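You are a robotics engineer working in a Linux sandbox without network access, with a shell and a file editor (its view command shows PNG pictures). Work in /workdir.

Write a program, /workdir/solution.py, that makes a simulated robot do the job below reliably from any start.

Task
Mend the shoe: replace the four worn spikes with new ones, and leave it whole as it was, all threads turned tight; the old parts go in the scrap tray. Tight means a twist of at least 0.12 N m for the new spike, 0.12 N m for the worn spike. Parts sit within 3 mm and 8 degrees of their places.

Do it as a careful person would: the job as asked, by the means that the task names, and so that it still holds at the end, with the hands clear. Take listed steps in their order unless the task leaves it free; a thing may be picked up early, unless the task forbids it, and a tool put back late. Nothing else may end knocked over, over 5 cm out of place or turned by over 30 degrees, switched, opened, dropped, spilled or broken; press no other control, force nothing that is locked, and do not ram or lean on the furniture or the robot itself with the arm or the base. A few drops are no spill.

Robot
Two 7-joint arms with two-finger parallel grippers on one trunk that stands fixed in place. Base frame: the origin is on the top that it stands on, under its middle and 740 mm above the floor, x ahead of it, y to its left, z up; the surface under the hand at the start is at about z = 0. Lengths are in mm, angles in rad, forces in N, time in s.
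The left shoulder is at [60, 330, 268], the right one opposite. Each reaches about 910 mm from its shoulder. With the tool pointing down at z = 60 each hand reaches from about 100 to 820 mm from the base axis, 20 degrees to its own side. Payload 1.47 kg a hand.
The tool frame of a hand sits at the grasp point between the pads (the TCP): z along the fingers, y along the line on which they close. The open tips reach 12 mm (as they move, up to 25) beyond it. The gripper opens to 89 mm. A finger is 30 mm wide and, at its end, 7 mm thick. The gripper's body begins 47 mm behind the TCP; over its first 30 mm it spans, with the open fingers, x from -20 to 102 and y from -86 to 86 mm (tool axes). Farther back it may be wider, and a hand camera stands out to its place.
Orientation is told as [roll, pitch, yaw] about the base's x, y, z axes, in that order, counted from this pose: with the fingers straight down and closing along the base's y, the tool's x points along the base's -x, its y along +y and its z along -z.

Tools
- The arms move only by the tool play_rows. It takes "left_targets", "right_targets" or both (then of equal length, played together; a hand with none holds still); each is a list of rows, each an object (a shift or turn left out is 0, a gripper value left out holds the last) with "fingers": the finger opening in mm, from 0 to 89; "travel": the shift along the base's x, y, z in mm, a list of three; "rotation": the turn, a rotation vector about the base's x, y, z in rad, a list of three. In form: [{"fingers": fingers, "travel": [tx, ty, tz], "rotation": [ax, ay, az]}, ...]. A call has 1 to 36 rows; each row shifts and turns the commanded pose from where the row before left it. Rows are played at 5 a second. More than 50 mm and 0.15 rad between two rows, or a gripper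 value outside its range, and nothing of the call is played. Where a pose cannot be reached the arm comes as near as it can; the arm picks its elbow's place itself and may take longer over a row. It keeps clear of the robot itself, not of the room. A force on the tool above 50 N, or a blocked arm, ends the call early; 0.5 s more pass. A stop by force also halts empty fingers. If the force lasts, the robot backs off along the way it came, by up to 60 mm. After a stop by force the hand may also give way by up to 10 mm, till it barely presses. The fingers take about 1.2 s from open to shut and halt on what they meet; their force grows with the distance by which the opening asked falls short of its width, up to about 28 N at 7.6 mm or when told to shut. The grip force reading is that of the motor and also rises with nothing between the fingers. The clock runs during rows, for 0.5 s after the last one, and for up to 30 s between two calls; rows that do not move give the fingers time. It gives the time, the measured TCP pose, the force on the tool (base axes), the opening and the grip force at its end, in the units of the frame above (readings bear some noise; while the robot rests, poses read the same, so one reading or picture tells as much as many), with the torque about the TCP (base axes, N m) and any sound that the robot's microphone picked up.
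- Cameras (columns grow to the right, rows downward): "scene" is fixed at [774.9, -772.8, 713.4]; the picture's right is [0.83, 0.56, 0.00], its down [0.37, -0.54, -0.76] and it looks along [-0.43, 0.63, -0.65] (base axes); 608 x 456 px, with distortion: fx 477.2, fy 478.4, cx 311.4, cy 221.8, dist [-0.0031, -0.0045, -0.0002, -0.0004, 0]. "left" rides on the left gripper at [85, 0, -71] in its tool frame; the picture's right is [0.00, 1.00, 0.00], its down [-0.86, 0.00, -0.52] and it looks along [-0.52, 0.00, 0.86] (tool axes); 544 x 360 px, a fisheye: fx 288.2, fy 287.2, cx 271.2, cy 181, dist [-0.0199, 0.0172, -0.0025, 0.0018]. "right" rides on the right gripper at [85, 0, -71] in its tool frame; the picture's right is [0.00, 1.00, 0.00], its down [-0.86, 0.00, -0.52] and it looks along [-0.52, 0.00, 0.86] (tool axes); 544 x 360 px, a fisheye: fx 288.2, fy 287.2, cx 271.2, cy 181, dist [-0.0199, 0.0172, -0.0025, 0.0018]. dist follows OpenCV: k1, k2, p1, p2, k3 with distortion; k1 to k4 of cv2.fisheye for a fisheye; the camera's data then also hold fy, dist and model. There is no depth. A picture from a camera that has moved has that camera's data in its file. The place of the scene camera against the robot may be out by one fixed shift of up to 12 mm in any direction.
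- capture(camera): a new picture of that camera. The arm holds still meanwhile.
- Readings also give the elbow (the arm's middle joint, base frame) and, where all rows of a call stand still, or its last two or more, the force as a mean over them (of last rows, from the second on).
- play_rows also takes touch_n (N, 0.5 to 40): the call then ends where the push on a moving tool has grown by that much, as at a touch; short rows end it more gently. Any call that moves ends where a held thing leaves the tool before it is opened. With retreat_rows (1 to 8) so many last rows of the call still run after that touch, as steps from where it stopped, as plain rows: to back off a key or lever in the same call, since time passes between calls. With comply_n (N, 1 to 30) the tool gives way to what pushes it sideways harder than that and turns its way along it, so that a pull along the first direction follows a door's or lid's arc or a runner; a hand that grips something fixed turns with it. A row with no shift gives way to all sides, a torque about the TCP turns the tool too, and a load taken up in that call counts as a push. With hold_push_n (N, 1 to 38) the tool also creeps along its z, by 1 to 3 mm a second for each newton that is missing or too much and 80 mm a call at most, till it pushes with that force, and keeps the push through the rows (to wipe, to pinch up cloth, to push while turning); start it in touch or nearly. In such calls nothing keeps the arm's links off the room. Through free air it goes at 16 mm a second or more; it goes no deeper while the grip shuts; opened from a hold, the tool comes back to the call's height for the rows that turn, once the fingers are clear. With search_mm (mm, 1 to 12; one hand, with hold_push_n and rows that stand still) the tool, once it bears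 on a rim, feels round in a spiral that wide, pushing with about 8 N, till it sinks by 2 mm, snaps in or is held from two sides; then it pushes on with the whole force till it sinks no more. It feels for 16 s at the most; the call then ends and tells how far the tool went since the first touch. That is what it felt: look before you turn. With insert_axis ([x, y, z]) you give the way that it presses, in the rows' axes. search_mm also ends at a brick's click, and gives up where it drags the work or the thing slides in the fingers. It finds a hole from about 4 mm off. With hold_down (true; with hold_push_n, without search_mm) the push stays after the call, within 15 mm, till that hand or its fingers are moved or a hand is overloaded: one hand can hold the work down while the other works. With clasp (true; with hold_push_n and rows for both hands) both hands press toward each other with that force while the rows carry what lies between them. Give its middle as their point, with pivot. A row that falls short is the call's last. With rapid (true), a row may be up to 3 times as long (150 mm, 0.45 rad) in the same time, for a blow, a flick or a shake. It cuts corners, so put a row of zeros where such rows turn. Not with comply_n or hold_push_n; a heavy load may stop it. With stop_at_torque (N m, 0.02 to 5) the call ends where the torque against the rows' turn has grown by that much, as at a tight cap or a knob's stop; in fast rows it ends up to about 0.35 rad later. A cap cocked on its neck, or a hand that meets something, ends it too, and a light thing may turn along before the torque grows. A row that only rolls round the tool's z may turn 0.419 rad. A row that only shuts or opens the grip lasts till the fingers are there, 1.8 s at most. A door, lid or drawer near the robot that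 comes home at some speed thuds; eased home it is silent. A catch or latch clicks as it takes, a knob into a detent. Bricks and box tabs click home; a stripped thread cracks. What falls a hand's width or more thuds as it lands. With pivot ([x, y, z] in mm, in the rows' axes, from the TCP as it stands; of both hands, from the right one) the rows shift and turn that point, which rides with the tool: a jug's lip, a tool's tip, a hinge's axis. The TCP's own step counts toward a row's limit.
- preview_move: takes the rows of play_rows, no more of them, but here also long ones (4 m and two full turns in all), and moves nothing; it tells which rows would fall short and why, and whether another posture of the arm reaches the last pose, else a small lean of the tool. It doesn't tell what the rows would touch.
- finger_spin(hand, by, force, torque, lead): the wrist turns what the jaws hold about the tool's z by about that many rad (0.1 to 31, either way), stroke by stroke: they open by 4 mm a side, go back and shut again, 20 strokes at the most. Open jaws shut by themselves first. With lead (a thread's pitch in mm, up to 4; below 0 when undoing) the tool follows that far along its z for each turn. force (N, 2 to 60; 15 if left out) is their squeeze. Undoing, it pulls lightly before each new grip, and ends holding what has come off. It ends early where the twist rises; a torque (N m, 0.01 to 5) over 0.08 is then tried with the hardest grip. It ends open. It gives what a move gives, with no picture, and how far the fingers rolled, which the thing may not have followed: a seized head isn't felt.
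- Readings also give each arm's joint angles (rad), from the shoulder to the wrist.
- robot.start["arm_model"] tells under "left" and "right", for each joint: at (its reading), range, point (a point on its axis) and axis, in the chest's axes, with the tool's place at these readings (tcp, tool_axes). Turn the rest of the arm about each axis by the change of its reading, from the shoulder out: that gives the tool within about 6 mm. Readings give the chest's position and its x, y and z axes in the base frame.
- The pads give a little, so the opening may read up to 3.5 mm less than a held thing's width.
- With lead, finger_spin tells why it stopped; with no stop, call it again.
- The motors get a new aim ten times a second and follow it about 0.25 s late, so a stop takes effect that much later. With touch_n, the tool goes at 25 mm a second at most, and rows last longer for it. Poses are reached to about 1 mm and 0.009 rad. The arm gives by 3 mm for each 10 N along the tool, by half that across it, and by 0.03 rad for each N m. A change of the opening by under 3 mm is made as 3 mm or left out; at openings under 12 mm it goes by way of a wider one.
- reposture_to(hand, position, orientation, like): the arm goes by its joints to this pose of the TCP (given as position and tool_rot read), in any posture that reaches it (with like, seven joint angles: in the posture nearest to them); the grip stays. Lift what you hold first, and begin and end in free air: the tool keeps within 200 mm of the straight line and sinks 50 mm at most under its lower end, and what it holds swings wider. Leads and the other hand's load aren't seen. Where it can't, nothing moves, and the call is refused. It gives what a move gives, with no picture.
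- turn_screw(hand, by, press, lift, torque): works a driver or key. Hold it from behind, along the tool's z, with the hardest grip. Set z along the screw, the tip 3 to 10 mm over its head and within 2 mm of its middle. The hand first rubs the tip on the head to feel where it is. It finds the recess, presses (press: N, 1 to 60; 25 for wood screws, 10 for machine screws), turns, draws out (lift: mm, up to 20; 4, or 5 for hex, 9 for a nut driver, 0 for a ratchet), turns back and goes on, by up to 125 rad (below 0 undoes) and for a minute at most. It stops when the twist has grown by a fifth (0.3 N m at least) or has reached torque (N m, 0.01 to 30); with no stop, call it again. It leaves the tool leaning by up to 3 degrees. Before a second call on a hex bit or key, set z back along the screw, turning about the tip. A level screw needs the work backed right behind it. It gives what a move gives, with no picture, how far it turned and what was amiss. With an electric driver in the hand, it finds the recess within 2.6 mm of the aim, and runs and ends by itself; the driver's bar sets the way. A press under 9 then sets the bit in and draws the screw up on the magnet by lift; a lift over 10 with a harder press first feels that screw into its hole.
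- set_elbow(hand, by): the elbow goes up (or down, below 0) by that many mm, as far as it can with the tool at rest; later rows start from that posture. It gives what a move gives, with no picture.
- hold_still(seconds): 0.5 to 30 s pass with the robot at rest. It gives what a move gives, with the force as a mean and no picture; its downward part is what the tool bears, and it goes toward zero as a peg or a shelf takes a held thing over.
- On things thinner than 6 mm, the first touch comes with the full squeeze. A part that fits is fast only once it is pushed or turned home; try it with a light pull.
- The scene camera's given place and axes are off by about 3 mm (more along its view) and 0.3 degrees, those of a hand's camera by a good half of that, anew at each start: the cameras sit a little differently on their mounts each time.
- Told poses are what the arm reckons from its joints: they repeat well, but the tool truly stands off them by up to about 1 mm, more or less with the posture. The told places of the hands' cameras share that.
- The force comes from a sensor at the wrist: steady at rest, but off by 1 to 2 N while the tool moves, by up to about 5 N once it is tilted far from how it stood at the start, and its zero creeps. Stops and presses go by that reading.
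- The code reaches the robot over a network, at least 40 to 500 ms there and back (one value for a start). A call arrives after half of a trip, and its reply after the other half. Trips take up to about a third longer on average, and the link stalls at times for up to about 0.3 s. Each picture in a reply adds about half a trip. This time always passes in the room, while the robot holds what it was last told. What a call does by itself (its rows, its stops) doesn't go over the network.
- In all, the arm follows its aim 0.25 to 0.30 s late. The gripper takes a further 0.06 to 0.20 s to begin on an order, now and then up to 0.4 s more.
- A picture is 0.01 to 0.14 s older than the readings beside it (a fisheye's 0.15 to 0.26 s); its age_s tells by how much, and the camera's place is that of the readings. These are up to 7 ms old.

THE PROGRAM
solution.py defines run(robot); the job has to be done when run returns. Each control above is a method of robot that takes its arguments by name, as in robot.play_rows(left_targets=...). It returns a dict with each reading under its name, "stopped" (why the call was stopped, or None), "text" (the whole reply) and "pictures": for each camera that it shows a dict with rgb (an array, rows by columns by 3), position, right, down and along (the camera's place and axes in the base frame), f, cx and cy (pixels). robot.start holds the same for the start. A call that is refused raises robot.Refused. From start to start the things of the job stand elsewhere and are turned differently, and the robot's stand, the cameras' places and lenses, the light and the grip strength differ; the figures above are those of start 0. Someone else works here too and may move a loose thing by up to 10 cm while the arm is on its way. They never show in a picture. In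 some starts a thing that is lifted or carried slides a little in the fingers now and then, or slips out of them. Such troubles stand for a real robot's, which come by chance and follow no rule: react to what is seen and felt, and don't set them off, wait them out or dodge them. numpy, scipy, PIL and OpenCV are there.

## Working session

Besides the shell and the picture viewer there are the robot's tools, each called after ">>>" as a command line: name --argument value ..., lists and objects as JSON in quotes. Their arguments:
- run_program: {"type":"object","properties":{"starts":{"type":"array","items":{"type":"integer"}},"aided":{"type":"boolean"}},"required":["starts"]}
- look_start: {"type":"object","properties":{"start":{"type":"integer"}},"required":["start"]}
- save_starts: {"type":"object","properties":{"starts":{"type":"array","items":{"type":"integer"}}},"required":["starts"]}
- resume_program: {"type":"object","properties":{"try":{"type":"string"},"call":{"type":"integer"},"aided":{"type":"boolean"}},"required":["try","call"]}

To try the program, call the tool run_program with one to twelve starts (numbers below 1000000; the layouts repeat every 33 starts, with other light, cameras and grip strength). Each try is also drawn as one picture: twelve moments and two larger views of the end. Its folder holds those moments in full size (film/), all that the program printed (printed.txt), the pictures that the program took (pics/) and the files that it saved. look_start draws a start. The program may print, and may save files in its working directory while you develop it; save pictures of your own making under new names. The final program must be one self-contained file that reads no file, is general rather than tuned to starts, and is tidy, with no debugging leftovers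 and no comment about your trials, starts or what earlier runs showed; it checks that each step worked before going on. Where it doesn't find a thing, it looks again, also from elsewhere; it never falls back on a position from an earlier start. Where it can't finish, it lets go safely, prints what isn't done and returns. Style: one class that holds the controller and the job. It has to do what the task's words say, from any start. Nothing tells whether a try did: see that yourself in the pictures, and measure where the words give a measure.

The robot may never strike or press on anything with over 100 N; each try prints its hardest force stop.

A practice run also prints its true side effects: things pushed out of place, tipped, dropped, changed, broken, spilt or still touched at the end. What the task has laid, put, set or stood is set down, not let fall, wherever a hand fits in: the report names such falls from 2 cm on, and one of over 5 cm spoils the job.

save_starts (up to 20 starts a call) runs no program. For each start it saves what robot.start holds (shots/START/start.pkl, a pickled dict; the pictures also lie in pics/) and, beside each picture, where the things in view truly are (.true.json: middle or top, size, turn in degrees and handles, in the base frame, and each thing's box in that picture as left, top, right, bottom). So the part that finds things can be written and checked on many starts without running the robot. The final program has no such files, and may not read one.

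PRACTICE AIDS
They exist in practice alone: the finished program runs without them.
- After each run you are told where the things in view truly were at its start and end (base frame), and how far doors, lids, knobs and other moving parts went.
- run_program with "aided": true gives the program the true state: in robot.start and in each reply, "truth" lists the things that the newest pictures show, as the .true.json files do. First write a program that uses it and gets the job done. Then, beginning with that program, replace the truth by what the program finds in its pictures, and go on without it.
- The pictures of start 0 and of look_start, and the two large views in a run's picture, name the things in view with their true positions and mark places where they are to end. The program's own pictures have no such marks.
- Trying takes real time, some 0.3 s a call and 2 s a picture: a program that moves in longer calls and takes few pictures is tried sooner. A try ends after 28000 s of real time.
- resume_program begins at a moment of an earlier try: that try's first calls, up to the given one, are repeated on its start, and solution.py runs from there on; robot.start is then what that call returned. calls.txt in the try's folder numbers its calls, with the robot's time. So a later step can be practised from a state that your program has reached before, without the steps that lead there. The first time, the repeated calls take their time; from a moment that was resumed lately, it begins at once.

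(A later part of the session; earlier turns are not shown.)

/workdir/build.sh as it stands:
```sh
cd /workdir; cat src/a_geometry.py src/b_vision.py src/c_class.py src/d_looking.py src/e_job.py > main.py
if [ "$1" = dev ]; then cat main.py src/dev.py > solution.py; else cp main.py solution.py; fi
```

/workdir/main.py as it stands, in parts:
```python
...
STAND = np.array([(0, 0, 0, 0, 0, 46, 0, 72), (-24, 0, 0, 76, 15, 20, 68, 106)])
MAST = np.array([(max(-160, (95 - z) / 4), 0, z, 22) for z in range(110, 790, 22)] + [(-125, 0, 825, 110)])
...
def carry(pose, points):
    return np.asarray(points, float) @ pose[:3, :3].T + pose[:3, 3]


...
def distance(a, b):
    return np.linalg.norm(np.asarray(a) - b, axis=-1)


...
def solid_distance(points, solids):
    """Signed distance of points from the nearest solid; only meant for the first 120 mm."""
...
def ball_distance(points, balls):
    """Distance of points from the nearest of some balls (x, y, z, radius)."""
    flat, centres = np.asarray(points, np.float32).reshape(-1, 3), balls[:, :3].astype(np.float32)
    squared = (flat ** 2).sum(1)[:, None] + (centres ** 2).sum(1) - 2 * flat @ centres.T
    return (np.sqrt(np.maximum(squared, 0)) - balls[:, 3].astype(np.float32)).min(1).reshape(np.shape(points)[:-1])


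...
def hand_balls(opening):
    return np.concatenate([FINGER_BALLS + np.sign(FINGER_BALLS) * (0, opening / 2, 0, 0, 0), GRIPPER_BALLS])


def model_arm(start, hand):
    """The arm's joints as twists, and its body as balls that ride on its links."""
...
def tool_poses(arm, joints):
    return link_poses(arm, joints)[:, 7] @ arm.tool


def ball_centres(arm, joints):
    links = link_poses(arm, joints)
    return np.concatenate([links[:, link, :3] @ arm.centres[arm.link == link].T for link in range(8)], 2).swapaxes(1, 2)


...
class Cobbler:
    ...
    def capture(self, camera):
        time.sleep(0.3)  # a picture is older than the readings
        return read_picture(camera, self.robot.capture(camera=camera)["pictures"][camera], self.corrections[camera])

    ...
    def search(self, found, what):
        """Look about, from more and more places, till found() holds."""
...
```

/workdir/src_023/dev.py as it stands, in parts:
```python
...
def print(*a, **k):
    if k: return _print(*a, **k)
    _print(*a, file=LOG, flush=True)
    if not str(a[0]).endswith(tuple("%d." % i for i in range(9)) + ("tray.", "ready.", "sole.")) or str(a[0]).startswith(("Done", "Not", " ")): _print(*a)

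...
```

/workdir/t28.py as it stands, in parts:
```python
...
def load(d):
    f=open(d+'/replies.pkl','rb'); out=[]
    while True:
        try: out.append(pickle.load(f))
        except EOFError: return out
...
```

```bash
cd /workdir; cat > solution.py <<'E'
def run(robot):
    o = robot.start
    print("\n".join(l for l in o["text"].split("\n") if not l.startswith(("left", "chest", "truth")))[:1500])
    o = robot.capture(camera="scene")
    o = robot.capture(camera="right")
    for t in o.get("truth") or []:
        if t["name"] == "new spike" and t["centre"][2] < 50: print(t)
E

```

```text
(no output)
```

>>> resume_program --try "023_start121" --call 444 --aided true

```text
start 121: the program ran to its end; ended at 1066 s after 2 calls; force stops 1, the hardest at 59 N; side effects: none; picture: runs/032_start121/film.png
truly, at the start (base frame, mm): new spike middle [89.0, -163.0, 7.0], turned -53.0 degrees; new spike middle [217.0, 130.0, 141.0], turned -90.0 degrees; new spike middle [162.0, 78.0, 141.0], turned -90.0 degrees; new spike middle [69.0, 122.0, 7.0], turned 14.0 degrees; new spike middle [167.0, -22.0, 141.0], turned -90.0 degrees; new spike middle [218.0, -22.0, 141.0], turned -90.0 degrees; new spike middle [272.0, -314.0, 11.0], turned -50.0 degrees; worn spike middle [186.0, 176.0, 140.0], turned -90.0 degrees; worn spike middle [158.0, 130.0, 140.0], turned -90.0 degrees; worn spike middle [218.0, 78.0, 140.0], turned -90.0 degrees; worn spike middle [193.0, -72.0, 140.0], turned -90.0 degrees; scrap top [218.0, 247.0, 4.0], turned 38.0 degrees; scrap tray middle [218.0, 247.0, 15.0], turned 38.0 degrees
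truly, at the end (base frame, mm): new spike middle [80.0, -21.0, 7.0], turned 76.0 degrees; new spike middle [209.0, 81.0, 146.0], turned -48.0 degrees; new spike middle [217.0, 130.0, 141.0], turned -90.0 degrees; new spike middle [162.0, 78.0, 141.0], turned -90.0 degrees; new spike middle [193.0, -72.0, 141.0], turned -40.0 degrees; new spike middle [167.0, -22.0, 141.0], turned -90.0 degrees; new spike middle [218.0, -22.0, 141.0], turned -90.0 degrees; new spike middle [157.0, 129.0, 153.0], turned -134.0 degrees; worn spike middle [212.0, 287.0, 10.0], turned 102.0 degrees; worn spike middle [158.0, 130.0, 140.0], turned -116.0 degrees; worn spike middle [189.0, 251.0, 10.0], turned -84.0 degrees; worn spike middle [248.0, 274.0, 10.0], turned -116.0 degrees; scrap top [218.0, 248.0, 4.0], turned 38.0 degrees; spike block middle [277.0, -242.0, 8.0], turned -73.0 degrees; scrap tray middle [218.0, 248.0, 15.0], turned 38.0 degrees
time: 1064.4
right_position: [60.3, -57.7, 49.0]
right_tool_rot: [0.663, 0.822, -0.223]
right_force: [-0.1, 0.2, -0.5]
right_torque: [0.03, 0.0, 0.0]
right_grip_width: 0.0
right_grasp_force: 21.3
right_joint angles: [2.283, -1.168, -2.416, 2.911, -2.374, -0.003, -0.475]
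right_elbow: [272.2, -523.0, 346.9]
right hand out of reach, approached as far as the arm can: row 6 (row 6: the arm would meet the robot's body; short by 9.0 mm and 0.0 rad)
right joints allow a turn about the tool's z of: [0.175, -3.491]
stops so far: 1, the hardest at 59 N
{'name': 'new spike', 'centre': [80.0, -21.0, 7.0], 'size': [25.0, 25.0, 14.0], 'yaw': 76.0, 'tilt': 0, 'foot_top_z': [0.0, 15.0]}
```

```bash
cd /workdir; sh build.sh; sed -n '/^# -* *grasp\|^def crowding/,/^class Cobbler/p' solution.py | head -120; ls runs/032_start121/pics | tail -4
```

```text
def crowding(spare):
    """The price of having only this much room to spare."""
    return 1.5 * np.exp(-np.maximum(spare, 0) / 12)


def joint_way(a, b):
    return np.linalg.norm((b - a) * (1, 1, 1, 1, 0.7, 0.7, 0.4), axis=-1)


class Cobbler:
502_scene.json
502_scene.png
503_right.json
503_right.png
```

```bash
cd /workdir; cat > t60.py <<'E'
import pickle, numpy as np, sys
from main import *
np.set_printoptions(precision=1, suppress=True, linewidth=200)
f=open('runs/024_start121/replies.pkl','rb'); start=pickle.load(f)
arm=model_arm(start,'right')
arm.centres[arm.link==7,:3]=carry(arm.tool, hand_balls(0)[:,:3])
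q=np.array([[2.283, -1.168, -2.416, 2.911, -2.374, -0.003, -0.475]])
print(tool_poses(arm,q)[0])
c=ball_centres(arm,q)[0]
ds=solid_distance(c,STAND)-arm.radius; dm=ball_distance(c,MAST)-arm.radius
for name,d in (('stand',ds),('mast',dm)):
    for i in np.argsort(d)[:5]: print(name,arm.link[i],c[i],arm.radius[i],round(d[i],1))
a,b=arm.pairs
g=distance(c[a],c[b])-arm.radius[a]-arm.radius[b]
for i in np.argsort(g)[:5]: print('self',arm.link[a[i]],arm.link[b[i]],c[a[i]],c[b[i]],round(g[i],1))
E
python t60.py; grep -l "robot's body" runs/*/log.txt; grep -h "out of reach" runs/0*/log.txt | sed -E 's/.*(out of reach.*)/\1/' | cut -c1-170 | sort | uniq -c | sort -rn | head -20
```

```text
[[ -0.7   0.6  -0.4  60.5]
 [  0.2   0.7   0.7 -57.6]
 [  0.7   0.4  -0.5  49. ]
 [  0.    0.    0.    1. ]]
stand 7 [ 46.2 -38.6  47.9] 3.5 10.7
stand 7 [ 41.9 -43.3  44.9] 3.5 10.8
stand 7 [ 52.1 -45.9  54.7] 5.0 12.3
stand 7 [ 61.1 -56.8  58.9] 9.0 15.5
stand 7 [ 49.6 -45.   36.5] 3.5 17.4
mast 7 [ 46.2 -38.6  47.9] 3.5 63.1
mast 7 [ 52.1 -45.9  54.7] 5.0 64.1
mast 7 [ 41.9 -43.3  44.9] 3.5 65.0
mast 7 [ 45.9 -52.6  50.5] 5.0 66.7
mast 7 [ 61.1 -56.8  58.9] 9.0 69.2
self 6 0 [ 180.2 -257.9  152.2] [  60.  -330.1  148.1] 46.2
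self 6 1 [ 170.6 -244.8  186.9] [  60.  -330.1  183.1] 46.7
self 6 0 [ 189.7 -271.   117.4] [  60.  -330.1  109.8] 48.8
self 6 1 [ 170.6 -244.8  186.9] [  60.  -330.1  215.6] 49.6
self 6 1 [ 180.2 -257.9  152.2] [  60.  -330.1  183.1] 50.6
runs/015_start26/log.txt
runs/018_start38/log.txt
runs/018_start47/log.txt
      4 out of reach, approached as far as the arm can: row 1 (row 1: the arm would meet the other arm; short by 13.0 mm and 0.0 rad)']
      1 out of reach, approached as far as the arm can: row 3 (row 3: the arm would meet the robot's body; short by 9.0 mm and 0.0 rad)"]
      1 out of reach, approached as far as the arm can: row 3 (row 3: the arm would meet the robot's body; short by 7.0 mm and 0.0 rad)"]
      1 out of reach, approached as far as the arm can: row 3 (row 3: the arm would meet the robot's body; short by 19.0 mm and 0.0 rad)"]
      1 out of reach, approached as far as the arm can: row 2 (row 2: the arm would meet the robot's body; short by 7.0 mm and 0.0 rad)"]
      1 out of reach, approached as far as the arm can: row 2 (row 2: the arm would meet the robot's body; short by 6.0 mm and 0.0 rad)"]
```

View /workdir/runs/032_start121/pics/502_scene.png

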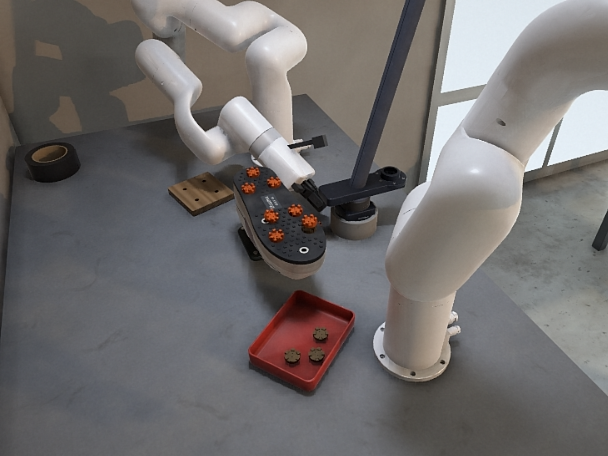

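```bash
cd /workdir; sed -n '/^def lowest_point/,/^class Cobbler/p' solution.py; cat edit.py
```

```text
def lowest_point(kind, pose):
    return carry(pose, SHAPES[kind].points)[:, 2].min()


def cut_patch(view, kind, pose, known):
    """The part of a view round a thing, scaled to a handy size; known masks the pixels that count."""
    pixels = project(view, carry(pose, SHAPES[kind].points))
    pad = 0.3 * np.ptp(pixels, axis=0).max() + 3
    left, top = np.clip(pixels.min(0) - pad, 0, np.array(view.size) - 4).astype(int)
    right, bottom = np.clip(pixels.max(0) + pad, (left + 4, top + 4), view.size).astype(int)
    size = np.maximum(np.array([right - left, bottom - top]) * 64 // max(right - left, bottom - top, 40), 4)
    crop = lambda mask: cv2.resize(mask[top:bottom, left:right].astype(np.float32), size, interpolation=cv2.INTER_AREA)
    return Record(view=view, corner=np.array([left, top]), zoom=size / (right - left, bottom - top), size=size,
                  seen=crop(view.masks[kind]), known=crop(known) > 0.9)


def silhouette(patch, kind, pose, swell=1.0):
    shape, fine = SHAPES[kind], 4
    pixels = project(patch.view, carry(pose, shape.points * swell))
    pixels = np.clip(((pixels + 0.5 - patch.corner) * patch.zoom * fine - 0.5) * 8, -1e5, 1e5).astype(np.int32)
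    canvas = np.zeros(patch.size[::-1] * fine, np.uint8)
    for part in shape.parts:
        cv2.fillConvexPoly(canvas, cv2.convexHull(pixels[part]), 255, shift=3)
    if shape.stem and (patch.view.pose[:3, 3] - pose[:3, 3]) @ pose[:3, 2] < 0:
        cv2.fillConvexPoly(canvas, cv2.convexHull(pixels[shape.stem]), 0, shift=3)
    return cv2.resize(canvas, patch.size, interpolation=cv2.INTER_AREA).astype(np.float32) / 255


def fit_pose(patches, kind, guess, slack, axes=np.eye(3), rounds=8):
    """Move a thing till its silhouettes match; gives the pose and the share that still doesn't match.

    slack tells how far the guess may be off: along the three axes, about them, and about its own z.
    """
    slack = np.append(slack, 0.03)
    free, nudge = np.flatnonzero(slack), np.array([0.5 if kind in PRONG_TOP else 3] * 3 + [0.05] * 4 + [0.02])

    def drawn(change):
        pose = pose_at(turn=axes @ change[3:6]) @ guess @ pose_at(turn=change[6] * UP)
        pose[:3, 3] = guess[:3, 3] + axes @ change[:3]
        return pose, [silhouette(patch, kind, pose, 1 + change[7]) for patch in patches]

    def errors(change):
        misses = [cv2.GaussianBlur((image - patch.seen) * patch.known, (0, 0), 1.0).ravel()
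                  for image, patch in zip(drawn(change)[1], patches)]
        return np.concatenate(misses + [0.7 * change[free] / slack[free]])

    change = np.zeros(8)
    error = errors(change)
    for _ in range(rounds):
        slopes = np.transpose([(errors(change + nudge * (np.arange(8) == k)) - error) / nudge[k] for k in free])
        step = np.zeros(8)
        step[free] = np.linalg.solve(slopes.T @ slopes, -slopes.T @ error)
        trials = [(errors(change + share * step), change + share * step) for share in (2.5, 1, 0.4)]
        better, moved = min(trials, key=lambda trial: trial[0] @ trial[0])
        if better @ better > 0.995 * error @ error:
            break
        error, change = better, moved
    pose, images = drawn(change)
    wrong = sum((np.abs(image - patch.seen) * patch.known).sum() for image, patch in zip(images, patches))
    whole = sum((np.maximum(image, patch.seen) * patch.known).sum() for image, patch in zip(images, patches))
    return Record(pose=pose, misfit=(wrong + 5) / (whole + 5))


def best_fit(patches, kind, guesses, slack, axes=np.eye(3), finish=1):
    """Try every guess briefly and finish the most promising ones."""
    misfit = lambda fit: fit.misfit
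    fits = sorted((fit_pose(patches, kind, guess, slack, axes, 3) for guess in guesses), key=misfit)
    return min((fit_pose(patches, kind, fit.pose, slack, axes) for fit in fits[:finish + len(fits) // 12]), key=misfit)


def spun(pose, count=3):
    """A spike's pose with its prongs set in some different ways."""
    return [pose @ pose_at(turn=k * np.pi / 3 / count * UP) for k in range(count)]


def match_sole(view):
    """The shoe's pose that puts most of its sockets under spikes in this view, and their number."""
    found = [(point[:2], kind) for kind in PRONG_TOP for point, area in blobs(view, view.masks[kind], SEATED + 1)
             if 180 < area < 900 and distance(point, 0) < 1200]
    spots = np.array([point for point, _ in found])
    best = (0, None)
    for (a, kind), (b, _) in combinations(found, 2):
        for first, second in permutations(SOCKETS, 2) if kind == "new" else ():
            if abs(distance(a, b) - distance(first, second)) > 9:
                continue
            turn = np.arctan2(*(b - a)[::-1]) - np.arctan2(*(second - first)[::-1])
            pose = pose_at((*(a + b) / 2, 0), turn * UP) @ pose_at((*-(first + second) / 2, 0))
            misses = distance(carry(pose, np.c_[SOCKETS, np.zeros(8)])[:, None, :2], spots).min(1)
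            score = np.maximum(0, 1 - (misses / 12) ** 2).sum()
            if score > best[0]:
                best = (score, pose)
    return best


# ------------------------------------------------------------------------------------ gripping a spike

def upright_in(inside):
    """Whether a spike, posed in the tool frame, is held so that it can be screwed in."""
    return inside[2, 2] < -np.cos(0.14) and abs(inside[0, 3]) < 4 and inside[2, 3] > TIP - BITE - 3


def put_downs(kind, inside):
    """Ways to set a held spike on a floor, best first: (price, the tool's pitch, its height over the floor).

    The price grows with the fall and, for a new spike, with the number of grips that righting it will take.
    """
    righting = np.arctan2(inside[0, 2], -inside[2, 2])
    ways = []
    for pitch in np.append(PITCHES, np.clip(righting, PITCHES.min(), PITCHES.max())):
        tool = tool_pose((0, 0, 0), 0, pitch)
        spike = tool @ inside
        under_spike, under_pads = -lowest_point(kind, spike), TIP * np.cos(pitch) + 15 * abs(np.sin(pitch)) + 1.5
        price = 0.4 * abs(pitch) + 0.2 * max(0, under_pads - under_spike)
        if kind == "new":
            price += np.interp(np.degrees(tilt(spike)), (0, 12, 22, 55, 75, 104, 120), (0, 1, 3, 3.3, 6, 6.3, 10))
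        ways.append((price, pitch, max(under_spike, under_pads)))
    return sorted(ways)


def grips(kind, spike, floor):
    """Ways to take a spike by its rim, priced by what will be left to do with it."""
    lean = np.arctan2(spike[1, 2], spike[0, 2])
    level = abs(spike[2, 2]) > np.cos(0.2)
    skews = np.arange(-5, 7) * np.pi / 12 if tilt(spike) < TIPPED + 0.1 else (0, 0.25, -0.25)
    groups = [(0, np.arange(24) * np.pi / 12)] if level else [
        (min(5 * abs(skew), 1.5), [lean + side + skew]) for side in (0, np.pi) for skew in skews]
    options = []
    for (skew_price, yaws), pitch, aside in product(groups, PITCHES, (0, 6, -6)):
        tool = tool_pose((0, 0, 0), yaws[0], pitch)
        bite = BITE + 2 * (1 - (tool[:3, 2] @ spike[:3, 2]) ** 2) * (not level)
        if pitch:
            # Leant over, the pads' lower corner has to stay off the floor, so the spike sits near that corner.
            limit = (spike[2, 3] - floor - 2 - bite * np.cos(pitch)) / abs(np.sin(pitch)) - 15
            if limit < -12 or aside and np.sign(pitch) * aside > limit:
                continue
            aside = np.sign(pitch) * min(np.sign(pitch) * aside, limit)
        inside = np.linalg.inv(tool) @ spike
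        inside[:3, 3] = (aside, 0, TIP - bite)
        ready = kind == "new" and upright_in(inside)
        rest = 6 * (np.pi - tilt(inside)) if ready else 2 + put_downs(kind, inside)[0][0]
        for yaw in yaws:
            pose = tool_pose(spike[:3, 3], yaw, pitch) @ pose_at(-inside[:3, 3])
            options.append(Record(pose=pose, price=rest + skew_price + 0.6 * abs(pitch) + 0.04 * abs(aside)))
    return options


def stands_behind(spot):
    """Ways to stand the shut fingers just off the floor behind a spike, each facing it from one of 24 sides."""
    tip = np.array(list(product(np.linspace(-15, 15, 21), np.linspace(-7, 7, 11), np.linspace(TIP - 21, TIP, 15))))
    options = []
    for step, pitch, roll in product(range(24), PITCHES, (0, 0.25, -0.25, 0.5, -0.5)):
        tool = tool_pose((0, 0, 0), step * np.pi / 12, pitch, roll)
        points = carry(tool, tip)
        lowest = points[:, 2].min()
        for side in (step + 6, step + 18) if roll else range(step, step + 24, 6):
            ahead, across = direction(side * np.pi / 12), direction((side + 6) * np.pi / 12)
            toe, face, overhang = (points[points[:, 2] < lowest + height] for height in (2.5, 6, 11))
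            front, middle = (toe @ ahead).max(), ((face @ across).max() + (face @ across).min()) / 2
            price = 0.4 * abs(pitch) + abs(roll) + 0.04 * ((overhang @ ahead).max() - front)
            for gap, aside in product((2, 0), (0, 3, -3)):
                shift = spot - (front + SPIKE_RADIUS + gap) * ahead + (aside - middle) * across + (3 - lowest) * UP
                options.append(Record(pose=shifted(tool, shift), side=side, price=price + 0.3 * (2 - gap + abs(aside))))
    return options


def amended(record, **changes):
    return Record(**{**vars(record), **changes})


def crowding(spare):
    """The price of having only this much room to spare."""
    return 1.5 * np.exp(-np.maximum(spare, 0) / 12)


def joint_way(a, b):
    return np.linalg.norm((b - a) * (1, 1, 1, 1, 0.7, 0.7, 0.4), axis=-1)


class Cobbler:
import re
def sub(f,a,b,n=1):
    f='src/'+f+'.py'; s=open(f).read(); assert s.count(a)>=1,(f,a); open(f,'w').write(s.replace(a,b) if n==0 else s.replace(a,b,n))
def method(f,name,new):
    f='src/'+f+'.py'; s=open(f).read(); m=re.search(r'    def %s\(self.*?\n(?=\n    def |\n    # ---|\n\ndef |\Z)'%name,s,re.S); assert m,name
    open(f,'w').write(s[:m.start()]+new.strip('\n')+'\n'+s[m.end():])
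A,B,C,D,E='a_geometry','b_vision','c_class','d_looking','e_job'
```

```bash
cd /workdir; cat mock.py
```

```text
"""Kinematic stand-in for the robot: logic and planner tests only."""
import sys,pickle,time,os,traceback,numpy as np,cv2
import main as M
from main import *
from cam import shoepose
from truth import things
np.set_printoptions(precision=2,suppress=True,linewidth=160)
M.time=Record(sleep=lambda s:None,process_time=time.process_time)
class Refused(Exception): pass
class Mock:
    Refused=Refused
    def __init__(s,n,slip=0,moves=0,seed=0):
        s.rng=np.random.default_rng(seed); s.slip=slip; s.moves=moves; s.traymoves=int(os.environ.get('TRAY',0))
        s.start=pickle.load(open(f'shots/{n}/start.pkl','rb')); th=things(n); o,a=shoepose(th)
        s.shoe=pose_at((*o,0),a*UP); s.arms={h:model_arm(s.start,h) for h in HANDS}
        s.q={h:np.array(s.start[h+'_joint angles']) for h in HANDS}; s.w=dict.fromkeys(HANDS,88.8); s.t=0; s.calls=0; s.pics=0
        s.spikes=[]
        for t in th:
            if t['name'] in('new spike','worn spike'):
                c=np.array(t['centre'],float); k=t['name'].split()[0]
                P=pose_at(c,np.radians(t['yaw'])*UP)@pose_at(turn=(np.radians(t.get('tilt',0)),0,0))
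                if c[2]>100:
                    i=int(np.argmin(distance(carry(s.shoe,np.c_[SOCKETS,np.zeros(8)])[:,:2],c[:2])))
                    P[:3,3]=carry(s.shoe,(*SOCKETS[i],SEATED)); s.spikes.append(Record(kind=k,pose=P,socket=i,turn=7.,held=None,orig=True))
                else:
                    P[2,3]-=lowest_point(k,P); s.spikes.append(Record(kind=k,pose=P,socket=None,turn=0,held=None,orig=False))
        g=lambda nm,d:next((pose_at(t['centre'],np.radians(t['yaw'])*UP) for t in th if t['name']==nm),s.shoe@pose_at(d))
        s.box={'tray':g('scrap tray',(-326,-4,15)),'block':g('spike block',(133,-3,8))}
        if n%33==22: s.box['block']=pose_at((277,-242,8),np.radians(-73)*UP)
        s.c=Cobbler(s); s.c.shoe=s.shoe; s.c.boxes=s.box; s.minspare=99; s.top=0; s.edge=999; s.falls=[]
        s.start=dict(s.start); s.start['pictures']={c:s.render(c,p) for c,p in s.start['pictures'].items()}
    def tool(s,h): return tool_poses(s.arms[h],s.q[h][None])[0]
    def reply(s,stopped=None,text=''):
        r={'stopped':stopped,'text':text,'time':s.t}; s.calls+=1
        for h in HANDS:
            T=s.tool(h); r[h+'_position']=T[:3,3].tolist(); r[h+'_tool_rot']=Rotation.from_matrix((T@FINGERS_DOWN)[:3,:3]).as_euler('xyz').tolist()
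            r[h+'_joint angles']=s.q[h].tolist(); r[h+'_grip_width']=s.w[h]; r[h+'_force']=[0,0,0]; r[h+'_torque']=[0,0,0]
        return r
    def render(s,cam,p=None):
        p=dict(p or s.start['pictures'][cam])
        if cam!='scene':
            T=s.tool(cam); p['position']=carry(T,LENS); p['right']=T[:3,:3]@(0,1,0); p['down']=T[:3,:3]@unit(np.array([-.857,0,-.515])); p['along']=T[:3,:3]@unit(np.array([-.515,0,.857]))
        v=read_picture(cam,dict(p,rgb=np.full_like(p['rgb'],128)),np.eye(4)); o=v.pose[:3,3]; F=3
        im=np.full((v.size[1]*F,v.size[0]*F,3),128,np.uint8); items=[]
        def poly(pts,col,d):
            if ((pts-o)@v.pose[:3,2]).min()>5: items.append((d,pts,col))
        for k,B in s.box.items(): poly(carry(B,SHAPES[k].points),(170,50,45) if k=='tray' else (170,135,95),1e5)
        for x,y,_,_,_,r,b,t in placed(SHOE,s.shoe):
            poly(np.array([(x+r*np.cos(a),y+r*np.sin(a),z) for a in np.arange(16)*np.pi/8 for z in(b,t)]),(50,50,52),9000)
        for sp in s.spikes:
            col=(230,105,50) if sp.kind=='new' else (140,116,85); sh=SHAPES[sp.kind]; pts=carry(sp.pose,sh.points)
            d=distance(sp.pose[:3,3],o)+(10000 if sp.pose[2,3]<100 and not sp.held else 0)
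            for part in sh.parts: poly(pts[part],col,d)
            if (o-sp.pose[:3,3])@sp.pose[:3,2]<0: poly(pts[sh.stem],(150,150,150),d-.1)
        for b in np.concatenate([MAST]+[np.c_[ball_centres(s.arms[h],s.q[h][None])[0],s.arms[h].radius] for h in HANDS]):
            if distance(b[:3],o)>b[3]+25:
                w=unit(b[:3]-o); u=unit(np.cross(w,(.3,.5,.8))); n=np.cross(w,u)
                poly(np.array([b[:3]+.9*b[3]*(np.cos(a)*u+np.sin(a)*n) for a in np.arange(12)*np.pi/6]),(30,30,30) if b[3]<26 else (235,235,235),distance(b[:3],o)+(0 if b[2]>100 else 10000))
        for d,pts,col in sorted(items,key=lambda i:-i[0]):
            cv2.fillConvexPoly(im,cv2.convexHull(np.clip(((project(v,pts)+.5)*F-.5)*8,-1e6,1e6).astype(np.int32)),col,shift=3)
        p['rgb']=cv2.resize(im,v.size,interpolation=cv2.INTER_AREA); return p
    def capture(s,camera):
        s.t+=.5; s.pics+=1; p=s.render(camera)
        if os.environ.get('PICS'): cv2.imwrite(f'v/m{s.pics:03d}.png',p['rgb'][...,::-1])
        return {'pictures':{camera:p}}
    def check(s,h):
        s.c.readings=s.reply(); s.calls-=1; s.c.hand=h; a=s.arms[h]; a.centres[a.link==7,:3]=carry(a.tool,hand_balls(min(s.w[h],36))[:,:3]); C=ball_centres(a,s.q[h][None])[0]; m=a.link>=2
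        big=m&(a.radius>10)
        d=(np.minimum(np.minimum(solid_distance(C,s.c.solids()),C[:,2]),ball_distance(C,s.c.other_arm(h)))-a.radius)[big].min()
        if d<min(s.minspare,4):
            import inspect; k=(np.minimum(np.minimum(solid_distance(C,s.c.solids()),C[:,2]),ball_distance(C,s.c.other_arm(h)))-a.radius)[big].argmin()
            print('    [close] %.1f'%d,h,[f.function for f in inspect.stack(0)[2:7]],'L',a.link[big][k],'r',a.radius[big][k],C[big][k].round(),s.q[h])
        s.minspare=min(s.minspare,d)
        if s.inhand(h): p=s.tool(h)[:3,3]; s.top=max(s.top,p[2]); s.edge=min(s.edge,s.c.within_bench(p))
    def inhand(s,h): return next((x for x in s.spikes if x.held and x.held[0]==h),None)
    def floor(s,p): return s.c.floors(p)[0]
    def drop(s,x,wild=False):
        x.held=None
        if x.socket is not None: return
        f=s.floor(x.pose[:3,3]); fall=lowest_point(x.kind,x.pose)-f
        if fall>8: s.falls.append(round(fall))
        t=tilt(x.pose); z=x.pose[:3,2]; ax=unit(np.cross(UP,z)+1e-9)
        if wild: t=s.rng.uniform(0,np.pi); x.pose[:2,3]+=s.rng.normal(0,40,2); f=s.floor(x.pose[:3,3])
        new=0 if t<np.radians(16) else TIPPED if t<np.radians(65) else np.pi/2 if t<np.radians(115) else np.pi
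        P=pose_at(turn=ax*(new-tilt(x.pose)))@x.pose; P[:3,3]=x.pose[:3,3]; P[2,3]+=f-lowest_point(x.kind,P); x.pose=P
    def carry_on(s,h):
        x=s.inhand(h)
        if x and x.socket is None:
            x.pose=s.tool(h)@x.held[1]
    def trouble(s,h):
        x=s.inhand(h)
        if x and x.socket is None and s.rng.random()<s.slip: s.w[h]=0; s.drop(x,True); print('   [slip]',x.kind,x.pose[:3,3],np.degrees(tilt(x.pose)))
        if s.moves and s.rng.random()<.05:
            s.moves-=1; x=s.rng.choice([x for x in s.spikes if x.socket is None and not x.held and x.kind=='new'] or [None])
            for _ in range(50):
                if x is None: break
                p=x.pose[:3,3]+np.append(s.rng.uniform(-70,70,2),0)
                if solid_distance(p[None],s.c.solids())[0]>30: x.pose[:3,3]=p; print('   [moved]',p); break
    def tray_trouble(s,h):
        x=s.inhand(h); B=s.box['tray']
        if s.traymoves and x and x.kind=='worn' and distance(s.tool(h)[:3,3],B[:3,3])<150 and s.rng.random()<.3:
            for _ in range(200):
                d=np.append(s.rng.uniform(-70,70,2),0); N=shifted(B,d); P=carry(N,SHAPES['tray'].points); s.box['tray']=None; sol=s.c.solids(); s.box['tray']=B
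                new=[y.pose[:3,3] for y in s.spikes if y.kind=='new' and y.socket is None]
                if np.linalg.norm(d)>50 and solid_distance(P,sol).min()>8 and (s.c.within_bench(P)>10).all() and all(distance(P,p).min()>30 for p in new):
                    for y in s.spikes:
                        if y.socket is None and not y.held and s.floor(y.pose[:3,3])==TRAY_FLOOR: y.pose=shifted(y.pose,d)
                    s.box['tray']=N; s.traymoves-=1; print('   [tray moved]',d); return
    def reposture_to(s,hand,position,orientation,like):
        a,b=s.q[hand].copy(),np.array(like)+s.rng.normal(0,.008,7)
        b=reach(s.arms[hand],b[None],tool_poses(s.arms[hand],np.array([like])),4)[0][0]
        for q in np.linspace(a,b,12): s.q[hand]=q; s.check(hand)
        s.t+=1+np.abs(b-a).max()/.85; s.carry_on(hand); s.trouble(hand); return s.reply()
    def contact(s,h,T):
        x=s.inhand(h)
        tips=carry(T,[(a,b*(s.w[h]/2+3.5),TIP) for a in(-15,0,15) for b in(1,-1)])
        if solid_distance(tips,np.concatenate([placed([*SHOE,*FOOT_PLATE],s.shoe),s.c.box_solid("block"),s.c.box_solid("tray",TRAY_FLOOR)])).min()<-.2 or tips[:,2].min()<-.2: return True
        if x and x.socket is None:
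            P=T@x.held[1]; return lowest_point(x.kind,P)<s.floor(P[:3,3])
        return False
    def play_rows(s,left_targets=None,right_targets=None,touch_n=None,stop_at_torque=None,hold_push_n=None,search_mm=None,pivot=None,**kw):
        h='left' if left_targets else 'right'; rows=left_targets or right_targets; s.t+=.8
        s.tray_trouble(h)
        if len(rows)>36: raise Refused('too many rows')
        if search_mm:
            x=s.inhand(h); s.t+=4; stem=carry(x.pose,-STEM_END*UP); S=carry(s.shoe,np.c_[SOCKETS,np.full(8,SOLE)]); i=np.argmin(distance(S,stem))
            if distance(S[i,:2],stem[:2])<4.5:
                s.q[h]=reach(s.arms[h],s.q[h][None],shifted(s.tool(h),S[i]-stem-1.7*UP)[None],3)[0][0]; s.carry_on(h); x.socket=int(i); x.turn=0
            return s.reply('it sank')
        for row in rows:
            d,r=np.array(row.get('travel',(0,0,0)),float),np.array(row.get('rotation',(0,0,0)),float); s.t+=.2
            if np.linalg.norm(d)>50 or np.linalg.norm(r)>(.419 if abs(r[2])>.99*np.linalg.norm(r) else .15): raise Refused('row too long')
            T=s.tool(h); G=pose_at(T[:3,3]+d,r)@shifted(T,-T[:3,3]); x=s.inhand(h)
            if x and x.socket is not None:
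                x.turn-=r[2]
                if x.turn>6.7 and stop_at_torque and r[2]<0 and x.turn>6.55+2.4*stop_at_torque: x.turn=min(x.turn,7); return s.reply('torque')
                x.turn=min(x.turn,7)
                x.pose[:3,3]=carry(s.shoe,(*SOCKETS[x.socket],SEATED+(7-max(x.turn,0))*3/6.283))
                if d[2]>.9 and x.turn>.5: continue
                if d[2]>.9: x.socket=None; x.orig=False; x.held=(h,np.linalg.inv(T)@x.pose)
            elif touch_n==12:
                y=min((y for y in s.spikes if y.socket is None),key=lambda y:distance(y.pose[:3,3],carry(T,TIP*UP)))
                y.pose=pose_at((*(y.pose[:3,3]+d)[:2],8),TIPPED*np.cross(d,UP)/np.linalg.norm(d))
            elif touch_n and s.contact(h,G):
                for k in range(1,11):
                    G=shifted(T,d*k/10)
                    if s.contact(h,G): break
                s.q[h]=reach(s.arms[h],s.q[h][None],G[None],3)[0][0]; s.carry_on(h); return s.reply('touch')
            q,ok=reach(s.arms[h],s.q[h][None],G[None],4)
            if not ok[0] or np.any(q<s.arms[h].limits[0]) or np.any(q>s.arms[h].limits[1]): return s.reply(None,'out of reach')
            s.q[h]=q[0]; s.carry_on(h); s.check(h)
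            if 'fingers' in row:
                s.t+=.6; s.w[h]=row['fingers']
                if row['fingers']>26 and x: s.drop(x)
                elif row['fingers']<20:
                    for x in s.spikes:
                        I=np.linalg.inv(s.tool(h))@x.pose
                        if abs(I[0,3])<19 and abs(I[1,3])<6 and 5<I[2,3]<TIP+3: I[1,3]=0; x.held=(h,I); s.w[h]=24.4; break
        return s.reply()
    def verdict(s):
        ok=all(x.socket is not None and x.turn>6.8 if x.kind=='new' else x.socket is None and not x.held and s.floor(x.pose[:3,3])==TRAY_FLOOR for x in s.spikes)
        return '%s sim %.0fs calls %d pics %d minclear %.1f top %.0f edge %.0f falls %s'%('OK ' if ok else 'BAD',s.t,s.calls,s.pics,s.minspare,s.top,s.edge,s.falls)
if __name__=='__main__':
    import io,contextlib
    for n in map(int,sys.argv[1:]):
        m=Mock(n,float(os.environ.get('SLIP',0)),int(os.environ.get('MOVES',0)),n+int(os.environ.get('SEED',0))); t=time.time(); buf=io.StringIO()
        with contextlib.redirect_stdout(sys.stdout if os.environ.get('V') else buf):
            try: run(m)
            except Exception: traceback.print_exc(file=sys.stdout)
        print(n,m.verdict(),'cpu %.0fs'%(time.time()-t),flush=True)
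        for l in buf.getvalue().split('\n'):
            if l.startswith((' ','Not','Look','Trace')) or 'Error' in l: print('    ',l,flush=True)
```

```bash
cd /workdir; cat > t61.py <<'E'
import glob, pickle, re, numpy as np
rows=[]; searches=[]
for d in sorted(glob.glob('runs/0*/log.txt')):
    if int(d[5:8])<14: continue
    prev=None
    L=[l for l in open(d) if re.match(r'\d+ ',l)]
    for k,l in enumerate(L):
        m=re.search(r' t ([\d.]+) p \[(.*?)\] r .*? F \[(.*?)\]',l)
        if not m: continue
        t=float(m[1]); p=np.array(eval(m[2])); F=np.array(eval(m[3]))
        if 'lifts_off' in l and '3x' in l and prev is not None:
            rows.append(('start_thread' in l, p[2]-prev[1][2], prev[2][2], F[2], np.hypot(*F[:2]), d[5:-8], l.split()[0]))
        if 'search_mm' in l:
            searches.append((t-prev[0], *(p-prev[1]), re.sub(r'.*hand\): ','',l)[:50].strip(), d[5:-8], l.split()[0]))
        prev=(t,p,F)
for ins in (True,False):
    R=[r for r in rows if r[0]==ins]
    fast=[r for r in R if r[1]<=2.2]; free=[r for r in R if r[1]>2.2]
    print('insert' if ins else 'unscrew', len(fast), len(free))
    for nm,S in (('fast',fast),('free',free)):
        if S:
            A=np.array([r[1:5] for r in S])
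            print(' ',nm,'rise',np.percentile(A[:,0],[0,5,50,95,100]).round(1),'F before',np.percentile(A[:,1],[0,5,50,95,100]).round(1),'F after',np.percentile(A[:,2],[0,5,50,95,99,100]).round(1),'side',np.percentile(A[:,3],[50,95,100]).round(1))
    for r in sorted(fast,key=lambda r:-r[3])[:6]: print('   ',np.round(r[1:5],1),r[5:])
from collections import Counter
print(Counter(s[4] for s in searches))
A=np.array([s[:4] for s in searches]); print('time',np.percentile(A[:,0],[0,50,90,95,100]),'side',np.percentile(np.hypot(A[:,1],A[:,2]),[50,90,95,100]).round(1),'dz',np.percentile(A[:,3],[0,5,50,95,100]).round(1))
for s in sorted(searches,key=lambda s:-s[0])[:8]: print(np.round(s[:4],1),s[4:])
E
python t61.py
```

```text
insert 167 0
  fast rise [-0.1  0.   0.   0.1  2.2] F before [-1.1  1.1  3.2 12.3 17.8] F after [-10.6  -8.5  -6.6   4.6   7.4   9.6] side [ 5.2 12.8 21.1]
    [ 0.  17.7  9.6  3.1] ('018_start48', '210')
    [ 0.  17.8  7.8  3.8] ('018_start35', '332')
    [ 0.  17.1  7.2  3.1] ('022_start65', '72')
    [ 0.  13.9  6.6  4.9] ('018_start43', '153')
    [ 0.  11.5  6.5 12.3] ('020_start56', '71')
    [ 0.  11.4  5.9  2.9] ('020_start64', '156')
unscrew 382 171
  fast rise [0.  0.  0.  0.1 1.9] F before [-3.1 -0.9  0.2  2.2  3.8] F after [-12.8 -10.7  -8.9  -5.3  -3.8   0.1] side [ 5.   9.  11.1]
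  free rise [2.5 3.1 3.9 4.6 5. ] F before [-1.  -0.5  0.2  1.8  2.5] F after [-1.4 -0.6 -0.1  0.3  0.5  0.7] side [0.4 1.  1.3]
    [1.9 0.9 0.1 0.2] ('022_start85', '34')
    [ 1.8  3.7 -0.7  3.5] ('022_start88', '40')
    [ 0.   3.8 -2.9  5.1] ('022_start88', '111')
    [ 0.   0.1 -3.6  5.8] ('020_start56', '31')
    [ 0.   0.  -3.9  5.5] ('020_start54', '31')
    [ 0.  -0.3 -4.   6.6] ('018_start41', '28')
Counter({'it sank and bears again, or is held from two sides': 123, 'the force on the tool passed its limit at 50 N (th': 2, "374 insert>start_thread l 2x{} {'hold_push_n': 8,": 1, "257 insert>start_thread l 2x{} {'hold_push_n': 8,": 1, "161 insert>start_thread l 2x{} {'hold_push_n': 8,": 1, "164 insert>start_thread r 2x{} {'hold_push_n': 8,": 1, "88 insert>start_thread l 2x{} {'hold_push_n': 8, '": 1, "338 insert>start_thread r 2x{} {'hold_push_n': 8,": 1, "67 insert>start_thread r 2x{} {'hold_push_n': 8, '": 1, "69 insert>start_thread r 2x{} {'hold_push_n': 8, '": 1, "306 insert>start_thread l 2x{} {'hold_push_n': 8,": 1, "328 insert>start_thread r 2x{} {'hold_push_n': 8,": 1, "150 insert>start_thread l 2x{} {'hold_push_n': 8,": 1, "255 insert>start_thread r 2x{} {'hold_push_n': 8,": 1, "342 insert>start_thread r 2x{} {'hold_push_n': 8,": 1, "209 insert>start_thread r 2x{} {'hold_push_n': 8,": 1, "72 insert>start_thread l 2x{} {'hold_push_n': 8, '": 1, "149 insert>start_thread l 2x{} {'hold_push_n': 8,": 1, "245 insert>start_thread l 2x{} {'hold_push_n': 8,": 1, "93 insert>start_thread l 2x{} {'hold_push_n': 8, '": 1, "151 insert>start_thread r 2x{} {'hold_push_n': 8,": 1, "206 insert>start_thread l 2x{} {'hold_push_n': 8,": 1, "405 insert>start_thread r 2x{} {'hold_push_n': 8,": 1, "310 insert>start_thread r 2x{} {'hold_push_n': 8,": 1, "196 insert>start_thread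 r 2x{} {'hold_push_n': 8,": 1, "428 insert>start_thread l 2x{} {'hold_push_n': 8,": 1, "67 insert>start_thread l 2x{} {'hold_push_n': 8, '": 1, "242 insert>start_thread l 2x{} {'hold_push_n': 8,": 1, "323 insert>start_thread r 2x{} {'hold_push_n': 8,": 1, "163 insert>start_thread r 2x{} {'hold_push_n': 8,": 1, "364 insert>start_thread r 2x{} {'hold_push_n': 8,": 1, "152 insert>start_thread l 2x{} {'hold_push_n': 8,": 1, "232 insert>start_thread r 2x{} {'hold_push_n': 8,": 1, "321 insert>start_thread r 2x{} {'hold_push_n': 8,": 1, "238 insert>start_thread r 2x{} {'hold_push_n': 8,": 1, "68 insert>start_thread r 2x{} {'hold_push_n': 8, '": 1, "442 insert>start_thread l 2x{} {'hold_push_n': 8,": 1, "195 insert>start_thread l 2x{} {'hold_push_n': 8,": 1, "461 insert>start_thread l 2x{} {'hold_push_n': 8,": 1, "166 insert>start_thread l 2x{} {'hold_push_n': 8,": 1, "318 insert>start_thread l 2x{} {'hold_push_n': 8,": 1, "124 insert>start_thread l 2x{} {'hold_push_n': 8,": 1, "221 insert>start_thread l 2x{} {'hold_push_n': 8,": 1, "397 insert>start_thread r 2x{} {'hold_push_n': 8,": 1})
time [ 3.8  6.3 17.3 17.4 17.6] side [0.3 1.  2.  5.6] dz [-2.3 -1.8 -0.2  0.1  0.1]
[17.6  0.2  0.  -0.4] ("150 insert>start_thread l 2x{} {'hold_push_n': 8,", '018_start38', '150')
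[17.6  0.1 -0.1 -0.3] ("397 insert>start_thread r 2x{} {'hold_push_n': 8,", '024_start121', '397')
[17.5 -0.6  0.3 -0.2] ("255 insert>start_thread r 2x{} {'hold_push_n': 8,", '018_start39', '255')
[17.5 -0.4 -0.5 -0.1] ("342 insert>start_thread r 2x{} {'hold_push_n': 8,", '018_start39', '342')
[17.5 -0.6  0.  -0.4] ("93 insert>start_thread l 2x{} {'hold_push_n': 8, '", '018_start44', '93')
[17.5  0.2 -0.2 -0.9] ("461 insert>start_thread l 2x{} {'hold_push_n': 8,", '022_start92', '461')
[17.5  0.2  0.4 -0.6] ("124 insert>start_thread l 2x{} {'hold_push_n': 8,", '024_start119', '124')
[17.4 -0.3  0.1 -0.7] ("238 insert>start_thread r 2x{} {'hold_push_n': 8,", '022_start62', '238')
```

```bash
cd /workdir; cat > t62.py <<'E'
import pickle, numpy as np, sys
f=open('runs/024_start121/replies.pkl','rb'); start=pickle.load(f)
k=0; last=None
while True:
    try: r=pickle.load(f)
    except EOFError: break
    k+=1
    if r[0]=='refused':
        if 158<k<162 or 180<k<183: print(k,'refused',np.round(r[2]['like'],2), np.round(r[2]['position']))
        continue
    if k in (183,184): print(k, np.round(r[1]['like'],2), r[2]['time'], r[2]['right_joint angles'])
    if k>210: break
    T=r[2].get('truth')
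    if T and r[0]=='capture':
        s=[(t['centre'],t['tilt']) for t in T if t['name']=='new spike' and t['centre'][2]<30 and 60<t['centre'][0]<150 and -90<t['centre'][1]<0]
        print(k,r[1],s)
E
python t62.py
```

```text
12 {'camera': 'right'} [([118.0, -51.0, 7.0], 0)]
14 {'camera': 'right'} []
16 {'camera': 'right'} []
18 {'camera': 'right'} []
41 {'camera': 'right'} []
47 {'camera': 'right'} []
51 {'camera': 'right'} [([118.0, -51.0, 7.0], 0)]
54 {'camera': 'right'} []
59 {'camera': 'right'} []
63 {'camera': 'right'} [([118.0, -51.0, 7.0], 0)]
94 {'camera': 'right'} []
117 {'camera': 'right'} []
123 {'camera': 'right'} [([118.0, -51.0, 7.0], 0)]
127 {'camera': 'right'} [([118.0, -51.0, 7.0], 0)]
148 {'camera': 'right'} [([132.0, -33.0, 12.0], 90)]
153 {'camera': 'right'} [([132.0, -33.0, 12.0], 90)]
158 {'camera': 'right'} [([132.0, -33.0, 12.0], 90)]
159 refused [ 1.4  -0.84  0.05  2.82 -0.05  1.34 -1.01] [  99. -141.  184.]
160 refused [ 1.4  -0.84  0.05  2.82 -0.05  1.34 -1.01] [  99. -141.  184.]
161 refused [ 1.4  -0.84  0.05  2.82 -0.05  1.34 -1.01] [  99. -141.  184.]
179 {'camera': 'scene'} [([132.0, -33.0, 12.0], 90)]
180 {'camera': 'right'} [([132.0, -33.0, 12.0], 90)]
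181 refused [ 1.4  -0.84  0.05  2.82 -0.05  1.34 -1.01] [  99. -141.  184.]
182 refused [ 1.4  -0.84  0.05  2.82 -0.05  1.34 -1.01] [  99. -141.  184.]
183 [ 2.28 -0.92 -1.01  2.35 -0.04  1.37 -2.02] 424.0 [2.258, -0.895, -1.007, 2.344, -0.014, 1.37, -2.049]
184 [ 1.98 -0.54 -1.19  2.13  0.14  1.28 -2.15] 426.3 [1.972, -0.527, -1.183, 2.126, 0.15, 1.285, -2.162]
192 {'camera': 'right'} []
195 {'camera': 'right'} []
201 {'camera': 'right'} []
206 {'camera': 'right'} [([132.0, -33.0, 12.0], 90)]
```

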